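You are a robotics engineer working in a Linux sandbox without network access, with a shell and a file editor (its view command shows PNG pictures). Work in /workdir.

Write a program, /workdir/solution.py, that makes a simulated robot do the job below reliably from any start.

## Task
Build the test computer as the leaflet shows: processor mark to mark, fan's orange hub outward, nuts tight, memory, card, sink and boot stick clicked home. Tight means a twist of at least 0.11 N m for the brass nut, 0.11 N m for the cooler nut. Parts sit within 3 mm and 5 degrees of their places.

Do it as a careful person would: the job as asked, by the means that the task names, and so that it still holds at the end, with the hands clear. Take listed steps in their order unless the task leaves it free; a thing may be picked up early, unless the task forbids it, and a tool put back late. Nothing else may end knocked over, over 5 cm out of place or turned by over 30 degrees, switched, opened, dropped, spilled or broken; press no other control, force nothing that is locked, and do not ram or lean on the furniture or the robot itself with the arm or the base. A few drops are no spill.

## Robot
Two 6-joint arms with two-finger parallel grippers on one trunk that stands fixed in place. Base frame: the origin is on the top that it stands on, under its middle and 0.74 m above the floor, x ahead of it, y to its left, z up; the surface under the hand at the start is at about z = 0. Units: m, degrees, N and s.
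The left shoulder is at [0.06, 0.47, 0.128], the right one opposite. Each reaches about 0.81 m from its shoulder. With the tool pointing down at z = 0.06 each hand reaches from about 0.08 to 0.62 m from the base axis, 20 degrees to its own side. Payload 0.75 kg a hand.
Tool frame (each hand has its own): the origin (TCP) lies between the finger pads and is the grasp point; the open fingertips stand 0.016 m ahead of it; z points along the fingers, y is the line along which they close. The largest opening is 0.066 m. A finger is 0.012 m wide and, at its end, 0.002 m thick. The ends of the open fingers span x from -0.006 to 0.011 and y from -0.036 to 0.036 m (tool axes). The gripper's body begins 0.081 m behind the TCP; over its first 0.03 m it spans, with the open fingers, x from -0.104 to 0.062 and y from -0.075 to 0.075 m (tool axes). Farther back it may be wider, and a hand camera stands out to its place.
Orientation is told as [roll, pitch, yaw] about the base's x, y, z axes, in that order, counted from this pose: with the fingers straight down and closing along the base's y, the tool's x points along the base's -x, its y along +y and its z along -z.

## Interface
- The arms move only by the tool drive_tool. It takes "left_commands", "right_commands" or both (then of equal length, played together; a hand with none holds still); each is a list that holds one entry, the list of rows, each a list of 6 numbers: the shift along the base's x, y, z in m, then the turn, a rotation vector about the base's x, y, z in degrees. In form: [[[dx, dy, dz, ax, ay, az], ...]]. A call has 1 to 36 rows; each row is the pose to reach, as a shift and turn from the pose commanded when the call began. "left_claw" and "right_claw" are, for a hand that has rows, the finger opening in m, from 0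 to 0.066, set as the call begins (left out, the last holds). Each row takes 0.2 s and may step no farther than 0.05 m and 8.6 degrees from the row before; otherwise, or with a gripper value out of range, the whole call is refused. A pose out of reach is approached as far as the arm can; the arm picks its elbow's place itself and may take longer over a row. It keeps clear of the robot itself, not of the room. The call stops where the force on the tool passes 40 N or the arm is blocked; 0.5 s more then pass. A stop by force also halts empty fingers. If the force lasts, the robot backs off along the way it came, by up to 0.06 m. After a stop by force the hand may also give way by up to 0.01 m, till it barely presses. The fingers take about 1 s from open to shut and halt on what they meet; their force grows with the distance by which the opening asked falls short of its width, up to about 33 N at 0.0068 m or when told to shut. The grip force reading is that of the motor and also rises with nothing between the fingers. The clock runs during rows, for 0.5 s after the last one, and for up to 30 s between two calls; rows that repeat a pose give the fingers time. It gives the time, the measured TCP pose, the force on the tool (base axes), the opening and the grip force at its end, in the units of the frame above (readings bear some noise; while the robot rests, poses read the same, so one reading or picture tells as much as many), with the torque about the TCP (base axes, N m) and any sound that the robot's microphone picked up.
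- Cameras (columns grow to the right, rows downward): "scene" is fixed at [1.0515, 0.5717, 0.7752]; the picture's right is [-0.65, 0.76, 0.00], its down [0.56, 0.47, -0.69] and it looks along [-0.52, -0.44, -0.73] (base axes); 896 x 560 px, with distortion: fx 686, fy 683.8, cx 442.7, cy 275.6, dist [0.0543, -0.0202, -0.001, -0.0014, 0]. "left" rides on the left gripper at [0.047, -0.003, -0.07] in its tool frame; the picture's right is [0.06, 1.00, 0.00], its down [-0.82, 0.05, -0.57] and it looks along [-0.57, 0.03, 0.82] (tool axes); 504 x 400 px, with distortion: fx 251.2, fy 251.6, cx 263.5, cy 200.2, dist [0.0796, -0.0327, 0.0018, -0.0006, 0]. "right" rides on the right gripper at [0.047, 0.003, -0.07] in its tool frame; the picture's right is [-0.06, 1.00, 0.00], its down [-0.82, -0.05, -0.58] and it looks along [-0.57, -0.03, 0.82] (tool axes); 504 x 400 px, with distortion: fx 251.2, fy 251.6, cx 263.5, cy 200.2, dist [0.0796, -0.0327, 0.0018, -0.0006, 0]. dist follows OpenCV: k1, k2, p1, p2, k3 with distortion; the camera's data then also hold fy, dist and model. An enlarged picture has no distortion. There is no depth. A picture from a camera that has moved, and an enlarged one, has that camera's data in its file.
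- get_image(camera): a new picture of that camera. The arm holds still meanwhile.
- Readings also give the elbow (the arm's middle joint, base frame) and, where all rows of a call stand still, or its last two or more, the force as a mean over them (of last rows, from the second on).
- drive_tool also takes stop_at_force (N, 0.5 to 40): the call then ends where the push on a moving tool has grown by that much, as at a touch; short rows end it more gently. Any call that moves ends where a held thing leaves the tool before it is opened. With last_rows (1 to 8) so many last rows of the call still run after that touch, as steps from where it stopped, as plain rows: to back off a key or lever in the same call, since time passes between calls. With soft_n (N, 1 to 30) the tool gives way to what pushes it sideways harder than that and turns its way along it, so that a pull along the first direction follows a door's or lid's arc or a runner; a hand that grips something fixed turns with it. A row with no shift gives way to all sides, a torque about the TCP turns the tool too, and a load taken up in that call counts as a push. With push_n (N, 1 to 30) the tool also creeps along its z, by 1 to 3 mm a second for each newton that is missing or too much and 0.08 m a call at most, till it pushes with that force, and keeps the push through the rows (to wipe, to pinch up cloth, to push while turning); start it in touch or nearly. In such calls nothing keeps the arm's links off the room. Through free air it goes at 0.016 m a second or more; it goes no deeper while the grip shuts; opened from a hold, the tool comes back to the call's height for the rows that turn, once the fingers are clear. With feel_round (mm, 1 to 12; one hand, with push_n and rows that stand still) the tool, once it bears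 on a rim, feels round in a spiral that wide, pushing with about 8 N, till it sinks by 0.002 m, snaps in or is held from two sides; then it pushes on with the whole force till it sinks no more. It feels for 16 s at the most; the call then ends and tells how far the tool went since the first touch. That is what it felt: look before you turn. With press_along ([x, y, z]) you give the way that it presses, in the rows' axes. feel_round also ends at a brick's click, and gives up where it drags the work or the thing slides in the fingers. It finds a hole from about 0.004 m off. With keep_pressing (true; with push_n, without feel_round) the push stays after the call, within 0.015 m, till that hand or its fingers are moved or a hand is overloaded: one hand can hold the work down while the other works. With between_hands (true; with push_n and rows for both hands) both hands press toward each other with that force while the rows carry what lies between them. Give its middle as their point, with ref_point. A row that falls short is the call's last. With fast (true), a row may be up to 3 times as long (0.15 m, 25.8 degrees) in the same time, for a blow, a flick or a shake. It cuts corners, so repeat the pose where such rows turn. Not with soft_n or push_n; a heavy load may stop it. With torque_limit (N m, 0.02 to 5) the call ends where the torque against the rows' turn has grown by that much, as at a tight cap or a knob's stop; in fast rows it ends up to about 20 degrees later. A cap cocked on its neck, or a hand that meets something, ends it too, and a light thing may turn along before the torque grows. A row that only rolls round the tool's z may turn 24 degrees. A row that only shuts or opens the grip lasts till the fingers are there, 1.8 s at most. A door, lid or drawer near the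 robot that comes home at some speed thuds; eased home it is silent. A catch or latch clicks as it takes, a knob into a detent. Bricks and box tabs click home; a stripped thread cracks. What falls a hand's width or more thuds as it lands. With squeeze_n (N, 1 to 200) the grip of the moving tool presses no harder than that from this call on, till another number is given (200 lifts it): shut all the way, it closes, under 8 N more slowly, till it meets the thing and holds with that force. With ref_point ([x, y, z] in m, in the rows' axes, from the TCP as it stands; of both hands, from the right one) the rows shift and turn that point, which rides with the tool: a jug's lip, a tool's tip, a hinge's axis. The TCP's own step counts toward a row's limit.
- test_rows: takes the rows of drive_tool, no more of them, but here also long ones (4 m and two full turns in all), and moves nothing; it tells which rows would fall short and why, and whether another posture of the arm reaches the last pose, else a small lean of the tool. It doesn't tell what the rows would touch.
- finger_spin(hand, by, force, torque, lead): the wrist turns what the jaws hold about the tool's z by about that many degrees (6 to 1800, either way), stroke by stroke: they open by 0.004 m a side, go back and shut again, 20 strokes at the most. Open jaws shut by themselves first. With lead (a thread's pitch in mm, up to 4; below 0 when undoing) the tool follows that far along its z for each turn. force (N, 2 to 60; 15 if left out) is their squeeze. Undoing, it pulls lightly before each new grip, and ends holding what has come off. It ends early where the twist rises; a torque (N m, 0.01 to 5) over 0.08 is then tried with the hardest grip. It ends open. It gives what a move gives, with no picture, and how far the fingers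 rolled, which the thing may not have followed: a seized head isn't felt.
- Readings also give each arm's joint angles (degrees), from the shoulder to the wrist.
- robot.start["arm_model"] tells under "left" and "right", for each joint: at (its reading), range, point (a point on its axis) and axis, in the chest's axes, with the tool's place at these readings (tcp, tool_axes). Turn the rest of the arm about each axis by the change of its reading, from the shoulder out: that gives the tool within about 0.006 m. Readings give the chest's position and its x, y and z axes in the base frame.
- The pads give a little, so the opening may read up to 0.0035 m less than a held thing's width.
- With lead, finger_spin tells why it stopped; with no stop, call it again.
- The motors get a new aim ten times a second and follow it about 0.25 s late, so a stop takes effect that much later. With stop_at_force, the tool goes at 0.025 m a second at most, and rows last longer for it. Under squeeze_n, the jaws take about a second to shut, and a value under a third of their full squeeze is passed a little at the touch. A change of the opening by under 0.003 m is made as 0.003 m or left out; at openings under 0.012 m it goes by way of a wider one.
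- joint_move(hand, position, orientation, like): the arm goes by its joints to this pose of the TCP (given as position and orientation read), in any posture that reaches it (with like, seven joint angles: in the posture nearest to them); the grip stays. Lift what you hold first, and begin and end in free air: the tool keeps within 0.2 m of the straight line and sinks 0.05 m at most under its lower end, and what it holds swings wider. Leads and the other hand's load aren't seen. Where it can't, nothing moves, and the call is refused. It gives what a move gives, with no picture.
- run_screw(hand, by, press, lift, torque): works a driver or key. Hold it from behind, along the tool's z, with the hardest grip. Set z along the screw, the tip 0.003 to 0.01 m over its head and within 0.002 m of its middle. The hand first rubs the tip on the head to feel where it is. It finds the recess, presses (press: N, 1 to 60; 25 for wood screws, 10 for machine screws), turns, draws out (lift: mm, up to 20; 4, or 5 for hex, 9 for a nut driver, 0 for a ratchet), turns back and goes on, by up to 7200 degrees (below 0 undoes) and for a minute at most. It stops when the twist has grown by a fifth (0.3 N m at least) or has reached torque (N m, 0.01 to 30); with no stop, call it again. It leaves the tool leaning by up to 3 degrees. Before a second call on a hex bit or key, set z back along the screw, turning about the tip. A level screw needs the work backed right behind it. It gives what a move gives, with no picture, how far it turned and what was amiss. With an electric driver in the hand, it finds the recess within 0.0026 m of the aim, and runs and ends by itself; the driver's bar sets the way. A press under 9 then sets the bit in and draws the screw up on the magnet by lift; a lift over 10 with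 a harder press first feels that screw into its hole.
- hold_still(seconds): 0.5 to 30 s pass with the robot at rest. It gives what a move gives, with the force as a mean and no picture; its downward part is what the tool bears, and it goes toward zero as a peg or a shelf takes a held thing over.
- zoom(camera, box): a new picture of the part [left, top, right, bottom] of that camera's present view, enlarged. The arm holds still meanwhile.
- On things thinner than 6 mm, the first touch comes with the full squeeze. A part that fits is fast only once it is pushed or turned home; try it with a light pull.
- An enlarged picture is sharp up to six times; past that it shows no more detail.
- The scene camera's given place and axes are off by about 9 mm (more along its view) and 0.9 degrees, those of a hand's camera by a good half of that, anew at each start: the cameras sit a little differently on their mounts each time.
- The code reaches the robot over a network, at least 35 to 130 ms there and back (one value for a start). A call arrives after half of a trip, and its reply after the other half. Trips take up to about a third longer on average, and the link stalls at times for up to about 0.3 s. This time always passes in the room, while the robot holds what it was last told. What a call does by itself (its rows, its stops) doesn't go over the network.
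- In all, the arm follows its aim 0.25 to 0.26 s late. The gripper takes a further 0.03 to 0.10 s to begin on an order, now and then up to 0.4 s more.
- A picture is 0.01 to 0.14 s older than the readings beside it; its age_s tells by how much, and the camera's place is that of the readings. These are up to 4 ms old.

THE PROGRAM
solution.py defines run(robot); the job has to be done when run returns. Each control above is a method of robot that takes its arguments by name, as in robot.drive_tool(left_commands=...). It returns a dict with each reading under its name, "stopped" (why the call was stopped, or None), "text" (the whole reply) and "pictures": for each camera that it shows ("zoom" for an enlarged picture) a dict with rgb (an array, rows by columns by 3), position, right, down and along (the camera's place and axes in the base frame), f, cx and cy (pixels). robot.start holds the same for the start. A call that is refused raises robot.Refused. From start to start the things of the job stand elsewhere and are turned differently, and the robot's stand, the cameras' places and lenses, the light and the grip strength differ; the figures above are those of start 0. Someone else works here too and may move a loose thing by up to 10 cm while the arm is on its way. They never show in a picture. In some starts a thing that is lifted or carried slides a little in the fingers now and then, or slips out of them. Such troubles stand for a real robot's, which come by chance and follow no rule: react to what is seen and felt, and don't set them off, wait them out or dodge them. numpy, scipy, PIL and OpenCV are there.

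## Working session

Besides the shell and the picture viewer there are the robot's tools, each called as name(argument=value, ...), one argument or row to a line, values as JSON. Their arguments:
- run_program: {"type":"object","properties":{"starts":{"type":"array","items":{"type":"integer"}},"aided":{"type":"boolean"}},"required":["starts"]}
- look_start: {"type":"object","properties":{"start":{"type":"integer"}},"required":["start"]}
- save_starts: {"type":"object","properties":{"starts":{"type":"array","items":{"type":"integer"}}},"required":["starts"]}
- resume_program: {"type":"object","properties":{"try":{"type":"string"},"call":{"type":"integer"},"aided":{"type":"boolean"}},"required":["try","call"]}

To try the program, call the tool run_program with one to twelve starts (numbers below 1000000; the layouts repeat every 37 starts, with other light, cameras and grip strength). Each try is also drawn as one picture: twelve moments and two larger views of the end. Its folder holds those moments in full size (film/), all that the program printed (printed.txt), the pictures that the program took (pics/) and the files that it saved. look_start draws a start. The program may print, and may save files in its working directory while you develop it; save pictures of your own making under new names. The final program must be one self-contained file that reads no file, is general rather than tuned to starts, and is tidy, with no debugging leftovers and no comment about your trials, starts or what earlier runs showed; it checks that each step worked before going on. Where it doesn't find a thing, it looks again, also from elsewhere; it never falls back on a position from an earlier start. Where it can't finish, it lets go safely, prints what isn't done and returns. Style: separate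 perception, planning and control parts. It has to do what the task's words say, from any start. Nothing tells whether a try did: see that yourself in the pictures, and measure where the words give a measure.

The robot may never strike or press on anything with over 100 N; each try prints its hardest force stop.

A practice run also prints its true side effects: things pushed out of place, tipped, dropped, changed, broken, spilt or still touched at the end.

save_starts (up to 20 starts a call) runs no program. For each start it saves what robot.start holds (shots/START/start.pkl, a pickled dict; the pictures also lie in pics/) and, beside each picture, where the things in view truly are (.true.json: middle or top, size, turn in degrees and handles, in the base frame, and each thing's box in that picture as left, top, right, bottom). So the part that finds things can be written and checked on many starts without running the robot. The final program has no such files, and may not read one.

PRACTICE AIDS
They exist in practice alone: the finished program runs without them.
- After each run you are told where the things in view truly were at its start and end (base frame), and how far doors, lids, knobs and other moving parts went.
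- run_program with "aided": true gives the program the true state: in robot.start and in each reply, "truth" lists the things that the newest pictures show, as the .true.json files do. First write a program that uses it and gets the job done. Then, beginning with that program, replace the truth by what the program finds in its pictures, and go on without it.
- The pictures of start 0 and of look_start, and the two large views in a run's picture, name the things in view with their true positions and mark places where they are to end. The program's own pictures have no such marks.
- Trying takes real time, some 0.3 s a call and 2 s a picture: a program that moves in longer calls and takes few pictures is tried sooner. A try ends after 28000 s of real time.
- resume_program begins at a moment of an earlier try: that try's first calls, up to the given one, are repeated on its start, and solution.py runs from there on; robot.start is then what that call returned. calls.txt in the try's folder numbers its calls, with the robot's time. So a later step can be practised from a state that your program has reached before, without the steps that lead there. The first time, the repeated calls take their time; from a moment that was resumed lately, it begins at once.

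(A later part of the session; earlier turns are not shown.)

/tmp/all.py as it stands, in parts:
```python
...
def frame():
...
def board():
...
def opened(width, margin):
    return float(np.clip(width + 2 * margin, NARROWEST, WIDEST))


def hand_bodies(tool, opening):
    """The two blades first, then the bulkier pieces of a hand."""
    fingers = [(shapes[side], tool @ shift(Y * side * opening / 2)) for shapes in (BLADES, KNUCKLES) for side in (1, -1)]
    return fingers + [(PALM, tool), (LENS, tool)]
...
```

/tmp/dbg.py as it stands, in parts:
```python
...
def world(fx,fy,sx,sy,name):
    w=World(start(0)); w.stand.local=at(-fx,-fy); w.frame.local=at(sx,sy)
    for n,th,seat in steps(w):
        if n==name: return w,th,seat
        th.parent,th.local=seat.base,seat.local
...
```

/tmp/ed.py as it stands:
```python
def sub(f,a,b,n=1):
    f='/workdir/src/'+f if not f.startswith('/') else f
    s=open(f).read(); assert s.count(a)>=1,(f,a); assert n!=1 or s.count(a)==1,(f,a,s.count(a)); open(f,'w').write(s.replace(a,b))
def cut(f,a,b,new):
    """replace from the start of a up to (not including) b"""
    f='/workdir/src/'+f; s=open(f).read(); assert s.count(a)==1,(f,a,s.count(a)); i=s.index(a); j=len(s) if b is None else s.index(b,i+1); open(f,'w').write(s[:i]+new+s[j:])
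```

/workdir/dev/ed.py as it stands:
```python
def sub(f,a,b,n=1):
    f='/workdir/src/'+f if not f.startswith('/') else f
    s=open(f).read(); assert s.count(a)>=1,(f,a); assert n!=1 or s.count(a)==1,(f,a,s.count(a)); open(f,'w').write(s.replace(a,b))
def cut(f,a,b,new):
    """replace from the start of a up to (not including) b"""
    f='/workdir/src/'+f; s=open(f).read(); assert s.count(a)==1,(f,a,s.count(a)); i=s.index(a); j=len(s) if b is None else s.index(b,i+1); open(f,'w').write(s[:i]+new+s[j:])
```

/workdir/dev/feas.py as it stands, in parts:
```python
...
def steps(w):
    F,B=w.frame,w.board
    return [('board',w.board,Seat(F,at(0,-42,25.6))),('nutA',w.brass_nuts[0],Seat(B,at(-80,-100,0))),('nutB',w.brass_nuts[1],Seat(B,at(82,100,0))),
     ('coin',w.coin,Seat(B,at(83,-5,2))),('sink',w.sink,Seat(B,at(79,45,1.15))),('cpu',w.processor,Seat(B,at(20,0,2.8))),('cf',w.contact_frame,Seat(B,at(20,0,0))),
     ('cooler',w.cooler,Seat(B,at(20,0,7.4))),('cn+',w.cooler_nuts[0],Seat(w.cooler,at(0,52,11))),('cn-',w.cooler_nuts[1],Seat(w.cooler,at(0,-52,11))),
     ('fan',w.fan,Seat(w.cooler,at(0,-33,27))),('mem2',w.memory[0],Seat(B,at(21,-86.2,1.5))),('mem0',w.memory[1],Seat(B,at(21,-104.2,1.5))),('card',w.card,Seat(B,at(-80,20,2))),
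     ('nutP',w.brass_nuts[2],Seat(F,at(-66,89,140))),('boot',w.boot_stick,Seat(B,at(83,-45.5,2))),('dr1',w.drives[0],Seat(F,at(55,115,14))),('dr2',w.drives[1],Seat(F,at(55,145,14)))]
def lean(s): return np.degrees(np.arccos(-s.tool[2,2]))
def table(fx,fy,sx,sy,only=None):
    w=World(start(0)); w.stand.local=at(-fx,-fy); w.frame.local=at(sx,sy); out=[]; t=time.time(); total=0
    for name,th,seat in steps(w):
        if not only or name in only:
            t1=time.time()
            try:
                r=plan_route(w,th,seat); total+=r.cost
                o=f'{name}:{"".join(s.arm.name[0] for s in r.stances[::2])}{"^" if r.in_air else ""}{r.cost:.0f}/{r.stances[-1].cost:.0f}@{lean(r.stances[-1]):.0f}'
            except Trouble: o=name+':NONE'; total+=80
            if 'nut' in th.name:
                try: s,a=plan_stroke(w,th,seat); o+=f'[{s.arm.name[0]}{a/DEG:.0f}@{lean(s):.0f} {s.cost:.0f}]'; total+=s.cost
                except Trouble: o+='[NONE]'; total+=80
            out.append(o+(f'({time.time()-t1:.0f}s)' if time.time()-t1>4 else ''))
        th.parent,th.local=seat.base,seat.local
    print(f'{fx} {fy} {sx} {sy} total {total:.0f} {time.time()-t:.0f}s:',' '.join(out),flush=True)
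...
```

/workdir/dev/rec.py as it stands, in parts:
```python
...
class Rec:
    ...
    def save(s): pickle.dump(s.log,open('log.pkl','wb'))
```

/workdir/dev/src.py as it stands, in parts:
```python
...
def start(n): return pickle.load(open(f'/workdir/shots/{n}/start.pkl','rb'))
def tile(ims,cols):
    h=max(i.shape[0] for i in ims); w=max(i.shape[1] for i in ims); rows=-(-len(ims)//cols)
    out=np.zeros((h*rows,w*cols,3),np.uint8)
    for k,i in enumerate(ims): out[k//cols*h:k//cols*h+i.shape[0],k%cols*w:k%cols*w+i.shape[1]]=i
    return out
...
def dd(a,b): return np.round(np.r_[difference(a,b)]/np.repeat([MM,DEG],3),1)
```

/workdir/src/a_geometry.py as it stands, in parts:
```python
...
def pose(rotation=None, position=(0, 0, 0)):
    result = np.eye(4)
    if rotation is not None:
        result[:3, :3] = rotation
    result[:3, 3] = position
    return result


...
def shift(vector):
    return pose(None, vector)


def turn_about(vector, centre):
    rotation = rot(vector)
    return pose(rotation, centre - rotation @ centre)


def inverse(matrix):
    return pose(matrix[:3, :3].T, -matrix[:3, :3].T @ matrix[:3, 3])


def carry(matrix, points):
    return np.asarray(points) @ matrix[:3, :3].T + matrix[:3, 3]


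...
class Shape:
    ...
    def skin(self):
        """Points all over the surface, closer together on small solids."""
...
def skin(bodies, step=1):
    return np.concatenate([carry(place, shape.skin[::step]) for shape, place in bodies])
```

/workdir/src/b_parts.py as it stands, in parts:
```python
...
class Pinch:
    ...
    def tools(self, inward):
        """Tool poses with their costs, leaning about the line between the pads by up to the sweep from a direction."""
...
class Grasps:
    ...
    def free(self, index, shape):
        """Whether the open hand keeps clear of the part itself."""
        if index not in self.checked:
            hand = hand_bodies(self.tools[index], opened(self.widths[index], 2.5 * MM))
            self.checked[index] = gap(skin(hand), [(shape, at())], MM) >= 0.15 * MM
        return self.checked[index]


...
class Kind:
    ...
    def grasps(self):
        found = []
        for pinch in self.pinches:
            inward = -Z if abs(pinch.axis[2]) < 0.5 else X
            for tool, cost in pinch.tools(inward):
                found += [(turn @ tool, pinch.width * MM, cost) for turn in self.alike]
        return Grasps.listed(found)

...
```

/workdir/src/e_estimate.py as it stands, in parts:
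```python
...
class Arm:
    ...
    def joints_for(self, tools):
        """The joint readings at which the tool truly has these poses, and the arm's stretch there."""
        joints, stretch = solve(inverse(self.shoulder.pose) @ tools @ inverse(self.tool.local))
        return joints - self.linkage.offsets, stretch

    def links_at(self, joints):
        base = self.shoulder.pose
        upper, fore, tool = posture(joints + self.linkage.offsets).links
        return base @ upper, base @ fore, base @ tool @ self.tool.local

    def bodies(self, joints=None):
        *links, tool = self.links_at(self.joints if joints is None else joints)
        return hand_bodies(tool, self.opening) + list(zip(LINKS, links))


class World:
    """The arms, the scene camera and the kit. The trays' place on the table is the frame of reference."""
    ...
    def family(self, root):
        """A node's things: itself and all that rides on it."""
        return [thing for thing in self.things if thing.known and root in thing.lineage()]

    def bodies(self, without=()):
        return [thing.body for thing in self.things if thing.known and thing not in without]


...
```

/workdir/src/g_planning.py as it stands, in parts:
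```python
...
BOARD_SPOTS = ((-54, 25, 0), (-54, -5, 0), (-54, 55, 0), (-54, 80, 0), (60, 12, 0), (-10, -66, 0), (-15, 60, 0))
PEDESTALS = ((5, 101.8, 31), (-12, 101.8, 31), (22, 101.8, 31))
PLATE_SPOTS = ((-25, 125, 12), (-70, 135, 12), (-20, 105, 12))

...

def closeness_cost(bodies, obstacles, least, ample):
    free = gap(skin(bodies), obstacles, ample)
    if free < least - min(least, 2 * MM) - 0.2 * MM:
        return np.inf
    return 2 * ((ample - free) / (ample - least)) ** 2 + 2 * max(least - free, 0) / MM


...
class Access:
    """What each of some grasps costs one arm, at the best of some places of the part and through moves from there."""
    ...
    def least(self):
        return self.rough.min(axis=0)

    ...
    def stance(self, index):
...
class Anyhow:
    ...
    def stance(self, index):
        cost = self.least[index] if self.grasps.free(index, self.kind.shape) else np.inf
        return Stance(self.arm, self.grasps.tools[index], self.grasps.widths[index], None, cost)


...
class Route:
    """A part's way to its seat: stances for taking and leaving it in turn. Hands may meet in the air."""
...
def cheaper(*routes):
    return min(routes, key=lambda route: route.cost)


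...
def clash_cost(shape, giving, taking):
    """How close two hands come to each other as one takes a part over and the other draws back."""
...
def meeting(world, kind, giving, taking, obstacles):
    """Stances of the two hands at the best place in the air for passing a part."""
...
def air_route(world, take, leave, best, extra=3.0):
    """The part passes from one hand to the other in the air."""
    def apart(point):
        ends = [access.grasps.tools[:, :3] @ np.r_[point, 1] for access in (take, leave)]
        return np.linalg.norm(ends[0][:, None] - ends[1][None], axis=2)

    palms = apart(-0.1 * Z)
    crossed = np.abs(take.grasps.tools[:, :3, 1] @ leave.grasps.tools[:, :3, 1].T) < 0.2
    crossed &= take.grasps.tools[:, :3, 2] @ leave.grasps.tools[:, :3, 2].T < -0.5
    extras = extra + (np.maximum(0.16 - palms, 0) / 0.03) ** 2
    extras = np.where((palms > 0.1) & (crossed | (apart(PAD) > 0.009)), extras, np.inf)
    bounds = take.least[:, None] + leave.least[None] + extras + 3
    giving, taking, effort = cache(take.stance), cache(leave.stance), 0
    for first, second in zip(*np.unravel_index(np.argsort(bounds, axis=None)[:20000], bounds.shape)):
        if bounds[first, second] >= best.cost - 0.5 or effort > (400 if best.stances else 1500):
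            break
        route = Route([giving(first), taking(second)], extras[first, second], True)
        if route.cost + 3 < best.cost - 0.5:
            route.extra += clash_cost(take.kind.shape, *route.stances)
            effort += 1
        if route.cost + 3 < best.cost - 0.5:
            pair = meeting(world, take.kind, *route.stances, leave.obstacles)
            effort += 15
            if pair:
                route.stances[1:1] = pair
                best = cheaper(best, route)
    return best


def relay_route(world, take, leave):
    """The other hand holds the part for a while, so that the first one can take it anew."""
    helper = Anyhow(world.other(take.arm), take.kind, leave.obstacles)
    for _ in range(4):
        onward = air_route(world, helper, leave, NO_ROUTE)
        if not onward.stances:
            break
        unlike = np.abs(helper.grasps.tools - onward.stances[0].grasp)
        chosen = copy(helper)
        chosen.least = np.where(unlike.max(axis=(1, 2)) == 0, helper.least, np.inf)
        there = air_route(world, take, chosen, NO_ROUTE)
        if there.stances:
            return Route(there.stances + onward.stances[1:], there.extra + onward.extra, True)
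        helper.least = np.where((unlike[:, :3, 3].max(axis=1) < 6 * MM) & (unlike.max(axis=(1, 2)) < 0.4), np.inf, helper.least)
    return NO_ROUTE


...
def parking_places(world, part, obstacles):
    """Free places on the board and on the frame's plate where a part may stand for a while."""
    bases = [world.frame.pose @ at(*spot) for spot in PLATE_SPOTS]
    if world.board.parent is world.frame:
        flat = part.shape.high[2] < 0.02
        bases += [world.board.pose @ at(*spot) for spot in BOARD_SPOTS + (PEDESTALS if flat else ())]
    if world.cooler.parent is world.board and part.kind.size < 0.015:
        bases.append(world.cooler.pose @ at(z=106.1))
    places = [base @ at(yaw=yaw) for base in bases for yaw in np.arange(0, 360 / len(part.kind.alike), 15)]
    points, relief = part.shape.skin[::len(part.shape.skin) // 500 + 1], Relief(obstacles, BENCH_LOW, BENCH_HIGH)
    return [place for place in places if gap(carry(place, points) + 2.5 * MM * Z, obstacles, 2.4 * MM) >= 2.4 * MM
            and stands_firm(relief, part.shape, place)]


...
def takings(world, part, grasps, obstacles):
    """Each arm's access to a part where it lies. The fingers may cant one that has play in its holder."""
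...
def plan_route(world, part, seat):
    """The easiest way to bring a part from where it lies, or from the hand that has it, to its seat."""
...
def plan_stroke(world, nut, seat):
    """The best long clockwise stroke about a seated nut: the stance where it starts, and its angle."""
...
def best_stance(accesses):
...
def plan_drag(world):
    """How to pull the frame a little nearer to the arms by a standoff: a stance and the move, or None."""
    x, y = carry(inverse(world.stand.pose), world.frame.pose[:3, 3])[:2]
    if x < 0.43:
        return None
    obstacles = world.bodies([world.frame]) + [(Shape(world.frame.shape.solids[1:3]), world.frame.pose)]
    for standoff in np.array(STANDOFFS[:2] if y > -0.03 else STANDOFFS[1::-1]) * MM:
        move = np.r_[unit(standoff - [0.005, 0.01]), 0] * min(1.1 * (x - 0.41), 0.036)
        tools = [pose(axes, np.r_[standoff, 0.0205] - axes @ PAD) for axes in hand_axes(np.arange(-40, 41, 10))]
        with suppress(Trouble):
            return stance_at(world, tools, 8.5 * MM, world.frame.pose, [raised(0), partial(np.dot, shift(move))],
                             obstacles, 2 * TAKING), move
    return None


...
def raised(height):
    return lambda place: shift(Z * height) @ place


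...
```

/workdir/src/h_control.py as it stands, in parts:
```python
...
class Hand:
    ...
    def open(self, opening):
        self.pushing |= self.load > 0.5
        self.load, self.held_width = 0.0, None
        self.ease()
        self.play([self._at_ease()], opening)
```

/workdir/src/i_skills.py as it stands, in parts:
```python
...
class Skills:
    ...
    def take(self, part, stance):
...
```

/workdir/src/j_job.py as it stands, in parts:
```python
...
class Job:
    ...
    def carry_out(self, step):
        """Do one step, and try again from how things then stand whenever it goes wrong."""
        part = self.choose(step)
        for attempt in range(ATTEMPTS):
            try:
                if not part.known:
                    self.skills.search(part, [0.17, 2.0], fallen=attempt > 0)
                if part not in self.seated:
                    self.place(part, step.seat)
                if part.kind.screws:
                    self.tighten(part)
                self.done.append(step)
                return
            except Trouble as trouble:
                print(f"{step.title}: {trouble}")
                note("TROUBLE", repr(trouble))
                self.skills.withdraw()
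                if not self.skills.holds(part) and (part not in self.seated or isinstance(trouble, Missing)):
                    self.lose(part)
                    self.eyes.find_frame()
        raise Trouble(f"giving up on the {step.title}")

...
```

```bash
cd /workdir; sed -i 's/    for name,th,seat in steps(w):/    for th,p in zip(w.brass_nuts+w.cooler_nuts+[w.sink],[at(145,y,4) for y in (222,259,296,333,370)]+[at(90,300,4)]): th.local=p; th.known=True\n    for name,th,seat in steps(w):/' dev/feas.py; (./py dev/feas.py 500,40,-34,-13 > /tmp/f1 &  ./py dev/feas.py 497,-20,-34,-13 > /tmp/f2; wait); cat /tmp/f1 /tmp/f2
```

```text
500 40 -34 -13 total 370 44s: board:r14/7@30 nutA:lr22/5@38[r165@0 3](4s) nutB:l6/4@30[l60@23 12] coin:lr^19/6@45 sink:l19/8@38 cpu:lr20/4@38 cf:lr30/6@45(21s) cooler:NONE cn+:l7/4@23[l52@30 12] cn-:lr22/3@30[r45@45 14](6s) fan:lr17/4@38 mem2:lr^19/4@23 mem0:lr^17/4@15 card:r6/4@30 nutP:l4/2@23[l180@0 3] boot:lr^16/5@45 dr1:l4/3@15 dr2:l3/2@15
497 -20 -34 -13 total 424 42s: board:r12/7@15 nutA:lr17/3@38[r165@0 3] nutB:l9/6@30[l38@23 20] coin:lr^17/4@30 sink:lr^23/5@38(6s) cpu:lr20/3@38 cf:NONE(20s) cooler:lr14/3@23 cn+:l9/4@30[l45@30 14] cn-:NONE[r45@45 14](6s) fan:lr14/3@23 mem2:lr^20/4@15 mem0:lr^19/4@15 card:r4/3@15 nutP:l5/2@23[l135@15 5] boot:lr^15/3@38 dr1:l6/4@30 dr2:l4/3@23
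```

```bash
cd /workdir; cat > /tmp/g1.py <<'EOF'
import sys; sys.path.insert(0,'/workdir/dev')
from feas import *
def setup(fx,fy,sx,sy,upto):
    w=World(start(0)); w.stand.local=at(-fx,-fy); w.frame.local=at(sx,sy)
    for th,p in zip(w.brass_nuts+w.cooler_nuts+[w.sink],[at(145,y,4) for y in (222,259,296,333,370)]+[at(90,300,4)]): th.local=p; th.known=True
    for name,th,seat in steps(w):
        if name==upto: return w,th,seat
        th.parent,th.local=seat.base,seat.local
def diag(*a):
    w,part,seat=setup(*a); kind=part.kind; obstacles=w.bodies(w.family(part))
    out=[]
    for arm in w.arms.values():
        L=Access(arm,kind,kind.grasps,[seat.pose@t for t in kind.alike],[raised(kind.let_go*MM),raised((kind.mouth+10)*MM)],obstacles,LEAVING)
        T=takings(w,part,kind.grasps,obstacles)[arm.side<0]
        for nm,A in(('take',T),('leave',L)):
            try: s=best_stance([A]); out.append(f'{arm.name} {nm} {A.least.min():.0f}/{s.cost:.0f}@{lean(s):.0f}')
            except Trouble: out.append(f'{arm.name} {nm} {A.least.min():.0f}/none')
    P=parking_places(w,part,obstacles); print(a,out,len(P),sorted({tuple(np.round((inverse(w.frame.pose)@p)[:3,3]/MM).astype(int).tolist()) for p in P}))
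if __name__=='__main__':
    diag(500,40,-34,-13,'cooler'); diag(497,-20,-34,-13,'cf'); diag(497,-20,-34,-13,'cn-'); diag(497,-20,-31,17,'cn-')
EOF
./py /tmp/g1.py
```

```text
(500, 40, -34, -13, 'cooler') ['left take 1/1@0', 'left leave 6/none', 'right take inf/none', 'right leave 4/none'] 10 [(-70, 135, 12), (-54, -47, 26), (-54, -17, 26), (-54, 13, 26), (-25, 125, 12)]
(497, -20, -34, -13, 'cf') ['left take 1/3@0', 'left leave 5/12@38', 'right take inf/none', 'right leave 2/3@15'] 72 [(-70, 135, 12), (-25, 125, 12), (-20, 105, 12), (5, 60, 57)]
(497, -20, -34, -13, 'cn-') ['left take 2/2@15', 'left leave 7/none', 'right take inf/none', 'right leave 2/2@30'] 13 [(-70, 135, 12), (-54, -47, 26), (-54, -17, 26), (-54, 13, 26), (-54, 38, 26), (-25, 125, 12), (-20, 105, 12), (-15, 18, 26), (-12, 60, 57), (5, 60, 57), (20, -42, 139), (22, 60, 57), (60, -30, 26)]
(497, -20, -31, 17, 'cn-') ['left take 2/2@15', 'left leave 5/none', 'right take inf/none', 'right leave 2/2@30'] 13 [(-70, 135, 12), (-54, -47, 26), (-54, -17, 26), (-54, 13, 26), (-54, 38, 26), (-25, 125, 12), (-20, 105, 12), (-15, 18, 26), (-12, 60, 57), (5, 60, 57), (20, -42, 139), (22, 60, 57), (60, -30, 26)]
```

```bash
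cd /workdir; cat > /tmp/g2.py <<'EOF'
import sys; sys.path.insert(0,'/tmp')
from g1 import *
import src
w,part,seat=setup(500,40,-34,-13,'cooler'); kind=part.kind; obstacles=w.bodies(w.family(part))
for arm in w.arms.values():
    L=Access(arm,kind,kind.grasps,[seat.pose],[raised(0),raised(.02)],obstacles,LEAVING)
    for i in np.argsort(L.least)[:5]:
        tool=L.tools[0,0,i]; hb=hand_bodies(tool,opened(.04,LEAVING)); links=arm.links_at(arm.joints_for(tool)[0])
        print(arm.name,round(L.least[i],1),np.round(tool[:3,2],2),np.round(tool[:3,0],2),kind.grasps.free(i,kind.shape),[round(gap(skin([b]),obstacles,.02)/MM,1) for b in hb],[round(gap(skin([b]),obstacles[1:],.04)/MM,1) for b in zip(LINKS,links)])
for a in ((497,-20,-34,-13,'cf'),(497,-20,-34,-13,'cn-')):
    w,part,seat=setup(*a); kind=part.kind; obstacles=w.bodies(w.family(part))
    L=Access(w.arms['right'],kind,kind.grasps,[seat.pose@t for t in kind.alike],[raised(0),raised((kind.mouth+10)*MM)],obstacles,LEAVING)
    T=takings(w,part,kind.grasps,obstacles)[0]
    C=[]; oc=src.clash_cost; om=src.meeting
    src.clash_cost=lambda *a:(C.append(oc(*a)),C[-1])[1]; M=[]; src.meeting=lambda *a:(M.append(om(*a)),M[-1])[1]
    t=time.time(); r=air_route(w,T,L,NO_ROUTE,6.); print(a,len(kind.grasps.tools),r.cost,len(C),np.isfinite(C).sum(),len(M),sum(m is not None for m in M),time.time()-t)
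    src.clash_cost=oc; src.meeting=om
EOF
./py /tmp/g2.py
```

```text
left 5.6 [ 0.79  0.   -0.61] [0.61 0.   0.79] True [20.0, 20.0, 20.0, 20.0, np.float64(8.9), 20.0] [np.float64(1.2), np.float64(-1.3)]
left 6.0 [ 0.79  0.   -0.61] [0.61 0.   0.79] True [20.0, 20.0, 20.0, 20.0, np.float64(11.7), 20.0] [np.float64(1.0), np.float64(-1.0)]
left 6.0 [ 0.71  0.   -0.71] [0.71 0.   0.71] True [20.0, 20.0, 20.0, 20.0, np.float64(19.3), 20.0] [np.float64(-0.7), np.float64(-1.1)]
left 6.1 [ 0.87  0.   -0.5 ] [0.5  0.   0.87] True [20.0, 20.0, 20.0, 20.0, np.float64(1.4), 20.0] [np.float64(4.9), np.float64(-1.4)]
left 6.4 [ 0.87  0.   -0.5 ] [0.5  0.   0.87] True [20.0, 20.0, 20.0, 20.0, np.float64(4.1), 20.0] [np.float64(5.5), np.float64(-1.3)]
right 4.3 [ 0.71  0.   -0.71] [0.71 0.   0.71] True [20.0, 20.0, 20.0, 20.0, np.float64(19.3), 20.0] [40.0, np.float64(-0.6)]
right 4.4 [ 0.61  0.   -0.79] [0.79 0.   0.61] True [20.0, 20.0, 20.0, 20.0, 20.0, 20.0] [40.0, np.float64(0.4)]
right 4.5 [ 0.71  0.   -0.71] [0.71 0.   0.71] True [20.0, 20.0, 20.0, 20.0, 20.0, 20.0] [40.0, np.float64(-1.0)]
right 4.7 [ 0.79  0.   -0.61] [0.61 0.   0.79] True [20.0, 20.0, 20.0, 20.0, np.float64(8.9), 20.0] [40.0, np.float64(-0.8)]
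right 4.8 [ 0.61  0.   -0.79] [0.79 0.   0.61] True [20.0, 20.0, 20.0, 20.0, 20.0, 20.0] [40.0, np.float64(1.1)]
(497, -20, -34, -13, 'cf') 1020 60.0 7 0 0 0 1.5975260734558105
(497, -20, -34, -13, 'cn-') 816 60.0 0 0 0 0 0.050986289978027344
```

```bash
cd /workdir; cat > /tmp/e4.py <<'EOF'
from ed import *
G='g_planning.py'
cut(G,"    bounds = take.least[:, None] + leave.least[None]","def relay_route",'''    least, stances, effort = (take.least, leave.least), ({}, {}), 0
    bounds = least[0][:, None] + least[1][None] + extras + 3
    while bounds.min() < best.cost - 0.5 and effort < (400 if best.stances else 1500):
        pair = np.unravel_index(bounds.argmin(), bounds.shape)
        fresh = [side for side in (0, 1) if pair[side] not in stances[side]]
        if fresh:
            side, index = fresh[0], pair[fresh[0]]
            stances[side][index] = (take, leave)[side].stance(index)
            (bounds, bounds.T)[side][index] += stances[side][index].cost - least[side][index]
            effort += 0.2
            continue
        bounds[pair], giving, taking = np.inf, stances[0][pair[0]], stances[1][pair[1]]
        route = Route([giving, taking], extras[pair] + clash_cost(take.kind.shape, giving, taking), True)
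        effort += 1
        if route.cost + 3 < best.cost - 0.5:
            meet = meeting(world, take.kind, giving, taking, leave.obstacles)
            effort += 15
            if meet:
                route.stances[1:1] = meet
                best = cheaper(best, route)
    return best


''')
EOF
./py /tmp/e4.py; grep -h "frame \[" runs/014_*/log.txt | cut -c1-80; cat > /tmp/g3.py <<'EOF'
import sys; sys.path.insert(0,'/workdir/dev')
import feas; from feas import *
def pulled(r,ang,dist):
    """quasi-static result of pulling point r (mm) so that the centre moves dist"""
    v=np.array([-np.cos(ang*DEG),np.sin(ang*DEG)]); T=at(); c=np.array([5.,10.])
    while np.linalg.norm(T[:2,3])<dist*MM:
        q=T[:2,:2]@(np.array(r)-c); vc=(1e4*v+q*(q@v))/(1e4+q@q); w=(q[0]*vc[1]-q[1]*vc[0])/1e4
        T=shift(np.r_[vc,0]*MM)@turn_about(Z*w,carry(T,np.r_[c,0]*MM))@T
    return T
def table(fx,fy,T,only):
    w=World(start(0)); w.stand.local=at(-fx,-fy); w.frame.local=T; out=[]; t=time.time(); total=0
    for th,p in zip(w.brass_nuts+w.cooler_nuts+[w.sink],[at(145,y,4) for y in (222,259,296,333,370)]+[at(90,300,4)]): th.local=p; th.known=True
    for name,th,seat in steps(w):
        if not only or name in only:
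            try: r=plan_route(w,th,seat); total+=r.cost; o=f'{name}:{"".join(s.arm.name[0] for s in r.stances[::2])}{"^" if r.in_air else ""}{r.cost:.0f}'
            except Trouble: o=name+':NONE'; total+=80
            if 'nut' in th.name:
                try: s,a=plan_stroke(w,th,seat); o+=f'[{s.arm.name[0]}{a/DEG:.0f}]'; total+=s.cost
                except Trouble: o+='[NONE]'; total+=80
            out.append(o)
        th.parent,th.local=seat.base,seat.local
    print(fx,fy,dd(at(),T)[[0,1,5]].round().astype(int).tolist(),f'= {total:.0f} {time.time()-t:.0f}s',' '.join(out),flush=True)
if __name__=='__main__':
    for a in sys.argv[1:]:
        fx,fy,k,ang,dist=map(int,a.split(',')); table(fx,fy,pulled(STANDOFFS[k],ang,dist),['board','nutA','nutB','sink','cf','cooler','cn+','cn-','fan'])
EOF
(./py /tmp/g3.py 500,40,0,-35,38 500,40,0,-55,38 500,40,0,-75,38 500,-10,0,-45,38 500,-10,0,-20,38 500,-10,0,10,38 > /tmp/f1 & ./py /tmp/g3.py 497,-20,0,-50,38 497,-20,0,-20,38 497,-20,0,10,38 497,-20,1,30,38 497,-20,1,0,38 497,-20,1,-25,38 > /tmp/f2; wait); cat /tmp/f1 /tmp/f2
```

```text
[52 71] frame [-36.  -12.6  -0.   -0.   -0.    2.1]
[242 329] ROUTE contact frame [('l', 6, 8), ('l', 4, 8), ('r', 6, 37), ('r', 5, 
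[258 377] ROUTE contact frame [('r', 6, 37), ('r', 5, 37)] False
[283 404] REVIEW contact frame [np.True_, np.True_] True 0.0 [ 0.5  0.4  0.   0.
[51 71] frame [-35.7  17.1  -0.    0.   -0.    0.1]
[235 292] ROUTE contact frame [('l', 2, 8), ('l', 5, 8), ('r', 4, 22), ('r', 3, 
[253 336] ROUTE contact frame [('r', 4, 22), ('r', 3, 22)] False
[262 358] guess contact frame [-48.  98.  41.] 0.57 92 1.62 1.62
[265 362] guess contact frame [-78.  79.  54.] 0.53 84 1.53 1.53
[265 362] guess contact frame [-79.  79.  53.] 0.53 89 1.26 1.26
[265 362] guess contact frame [-45. 106.  40.] 0.56 99 1.72 1.72
[265 362] guess contact frame [-79.  68.  53.] 0.51 68 0.77 0.77
[265 362] guess contact frame [-52.  77.  26.] 0.47 172 1.65 1.65
[265 362] guess contact frame [-48. 100.  40.] 0.56 99 1.08 1.08
[265 362] guess contact frame [-72.  80.  53.] 0.52 85 1.51 1.51
[270 368] guess contact frame [-27.  41.  53.] 0.67 48 0.96 0.96
[270 368] guess contact frame [-29.  47.  52.] 0.62 56 0.26 0.26
[270 368] guess contact frame [-25.  47.  52.] 0.67 46 0.54 0.54
[270 368] guess contact frame [-62.  84.  55.] 0.61 155 0.51 0.51
[278 381] guess contact frame [-56.  70.  61.] 0.48 245 -0.35 -0.35
[278 381] guess contact frame [-51.  92.  40.] 0.52 119 0.61 0.61
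[278 381] guess contact frame [-55.  72.  55.] 0.49 254 -0.06 -0.06
[285 392] guess contact frame [-11. 119.  45.] 0.56 75 -1.0 -1.0
[285 392] guess contact frame [-30. 109.  12.] 0.81 41 1.03 1.03
[285 392] guess contact frame [-30. 109.  12.] 0.76 45 0.82 0.82
[285 392] guess contact frame [-14. 109.  43.] 0.59 64 -0.93 -0.93
[285 392] guess contact frame [ -6. 117.  42.] 0.57 60 -0.87 -0.87
[285 392] guess contact frame [-57.  64.  54.] 0.52 135 0.21 0.21
[286 392] ROUTE contact frame [('l', 8, 6), ('l', 4, 8), ('r', 6, 37), ('r', 4, 
[299 449] guess contact frame [-76.  77.  53.] 0.52 102 0.5 0.5
[299 449] guess contact frame [-83.  79.  55.] 0.49 101 0.51 0.51
[299 449] guess contact frame [-83.  76.  52.] 0.55 89 0.94 0.94
[305 462] guess contact frame [-77.  91.  39.] 0.61 53 1.1 1.1
[305 462] guess contact frame [-40. 102.  12.] 0.76 77 1.79 1.79
[49 51] frame [-29.5  15.6  -0.    0.1  -0.1   0.1]
[52 67] frame [-38.1  19.   -0.    0.    0.    0.2]
[54 67] frame [-31.9  -4.6  -0.   -0.   -0.   -0.6]
[54 71] frame [-39.5 -12.2   0.   -0.1  -0.    1.4]
[50 60] frame [-39.8  19.1  -0.    0.   -0.    0.5]
[205 255] ROUTE contact frame [('l', 2, 8), ('l', 4, 8), ('r', 3, 22), ('r', 3, 
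[221 297] ROUTE contact frame [('r', 4, 22), ('r', 3, 22)] False
[245 326] REVIEW contact frame [np.True_, np.True_] True 0.0 [-0.2 -0.4  0.2 -0.
[54 67] frame [-34.2 -15.   -0.    0.    0.    2.2]
[53 71] frame [-34.6  16.8  -0.   -0.    0.    0.5]
500 40 [-33, -19, 2] = 199 51s board:r14 nutA:lr21[r180] nutB:l6[l52] sink:l18 cf:lr25 cooler:lr^26 cn+:l8[l52] cn-:lr23[r38] fan:lr16
500 40 [-28, -26, 6] = 200 49s board:r8 nutA:lr19[r98] nutB:l6[l60] sink:l18 cf:lr^34 cooler:lr16 cn+:l8[l52] cn-:lr31[r38] fan:lr15
500 40 [-18, -34, 11] = 201 48s board:r7 nutA:lr18[r135] nutB:l6[l52] sink:l18 cf:lr32 cooler:lr16 cn+:l9[l45] cn-:lr32[r38] fan:lr16
500 -10 [-31, -23, 4] = 211 51s board:r6 nutA:lr18[r135] nutB:l8[l38] sink:lr^25 cf:lr^34 cooler:lr15 cn+:l9[l38] cn-:lr31[r45] fan:lr13
500 -10 [-36, -13, 0] = 261 47s board:r12 nutA:lr18[r158] nutB:l8[l45] sink:lr^24 cf:lr^34 cooler:lr14 cn+:l8[l38] cn-:NONE[r45] fan:lr14
500 -10 [-39, -1, -6] = 209 49s board:r12 nutA:lr19[r98] nutB:l9[l45] sink:lr^23 cf:ll34 cooler:lr15 cn+:l7[l60] cn-:lr26[r52] fan:lr15
497 -20 [-29, -25, 5] = 212 51s board:r6 nutA:lr17[r135] nutB:l8[l30] sink:lr^25 cf:lr^34 cooler:lr15 cn+:l9[l30] cn-:lr29[r45] fan:lr14
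497 -20 [-36, -13, 0] = 260 48s board:r12 nutA:lr17[r158] nutB:l9[l38] sink:lr^23 cf:lr^34 cooler:lr13 cn+:l8[l45] cn-:NONE[r45] fan:lr13
497 -20 [-39, -1, -6] = 264 51s board:r12 nutA:lr18[r98] nutB:l9[l45] sink:lr^22 cf:lr^35 cooler:lr14 cn+:l8[l52] cn-:NONE[r52] fan:lr14
497 -20 [-33, 19, 0] = 184 48s board:r13 nutA:lr18[r180] nutB:l7[l68] sink:l23 cf:lr25 cooler:lr15 cn+:l6[l60] cn-:lr22[r45] fan:lr16
497 -20 [-38, 8, 6] = 178 46s board:r13 nutA:lr19[r180] nutB:l6[l82] sink:l19 cf:ll27 cooler:lr13 cn+:l6[l60] cn-:lr22[r45] fan:lr15
497 -20 [-38, -6, 11] = 183 44s board:r13 nutA:lr19[r165] nutB:l6[l82] sink:l18 cf:lr28 cooler:lr14 cn+:l7[l45] cn-:lr25[r45] fan:lr14
```

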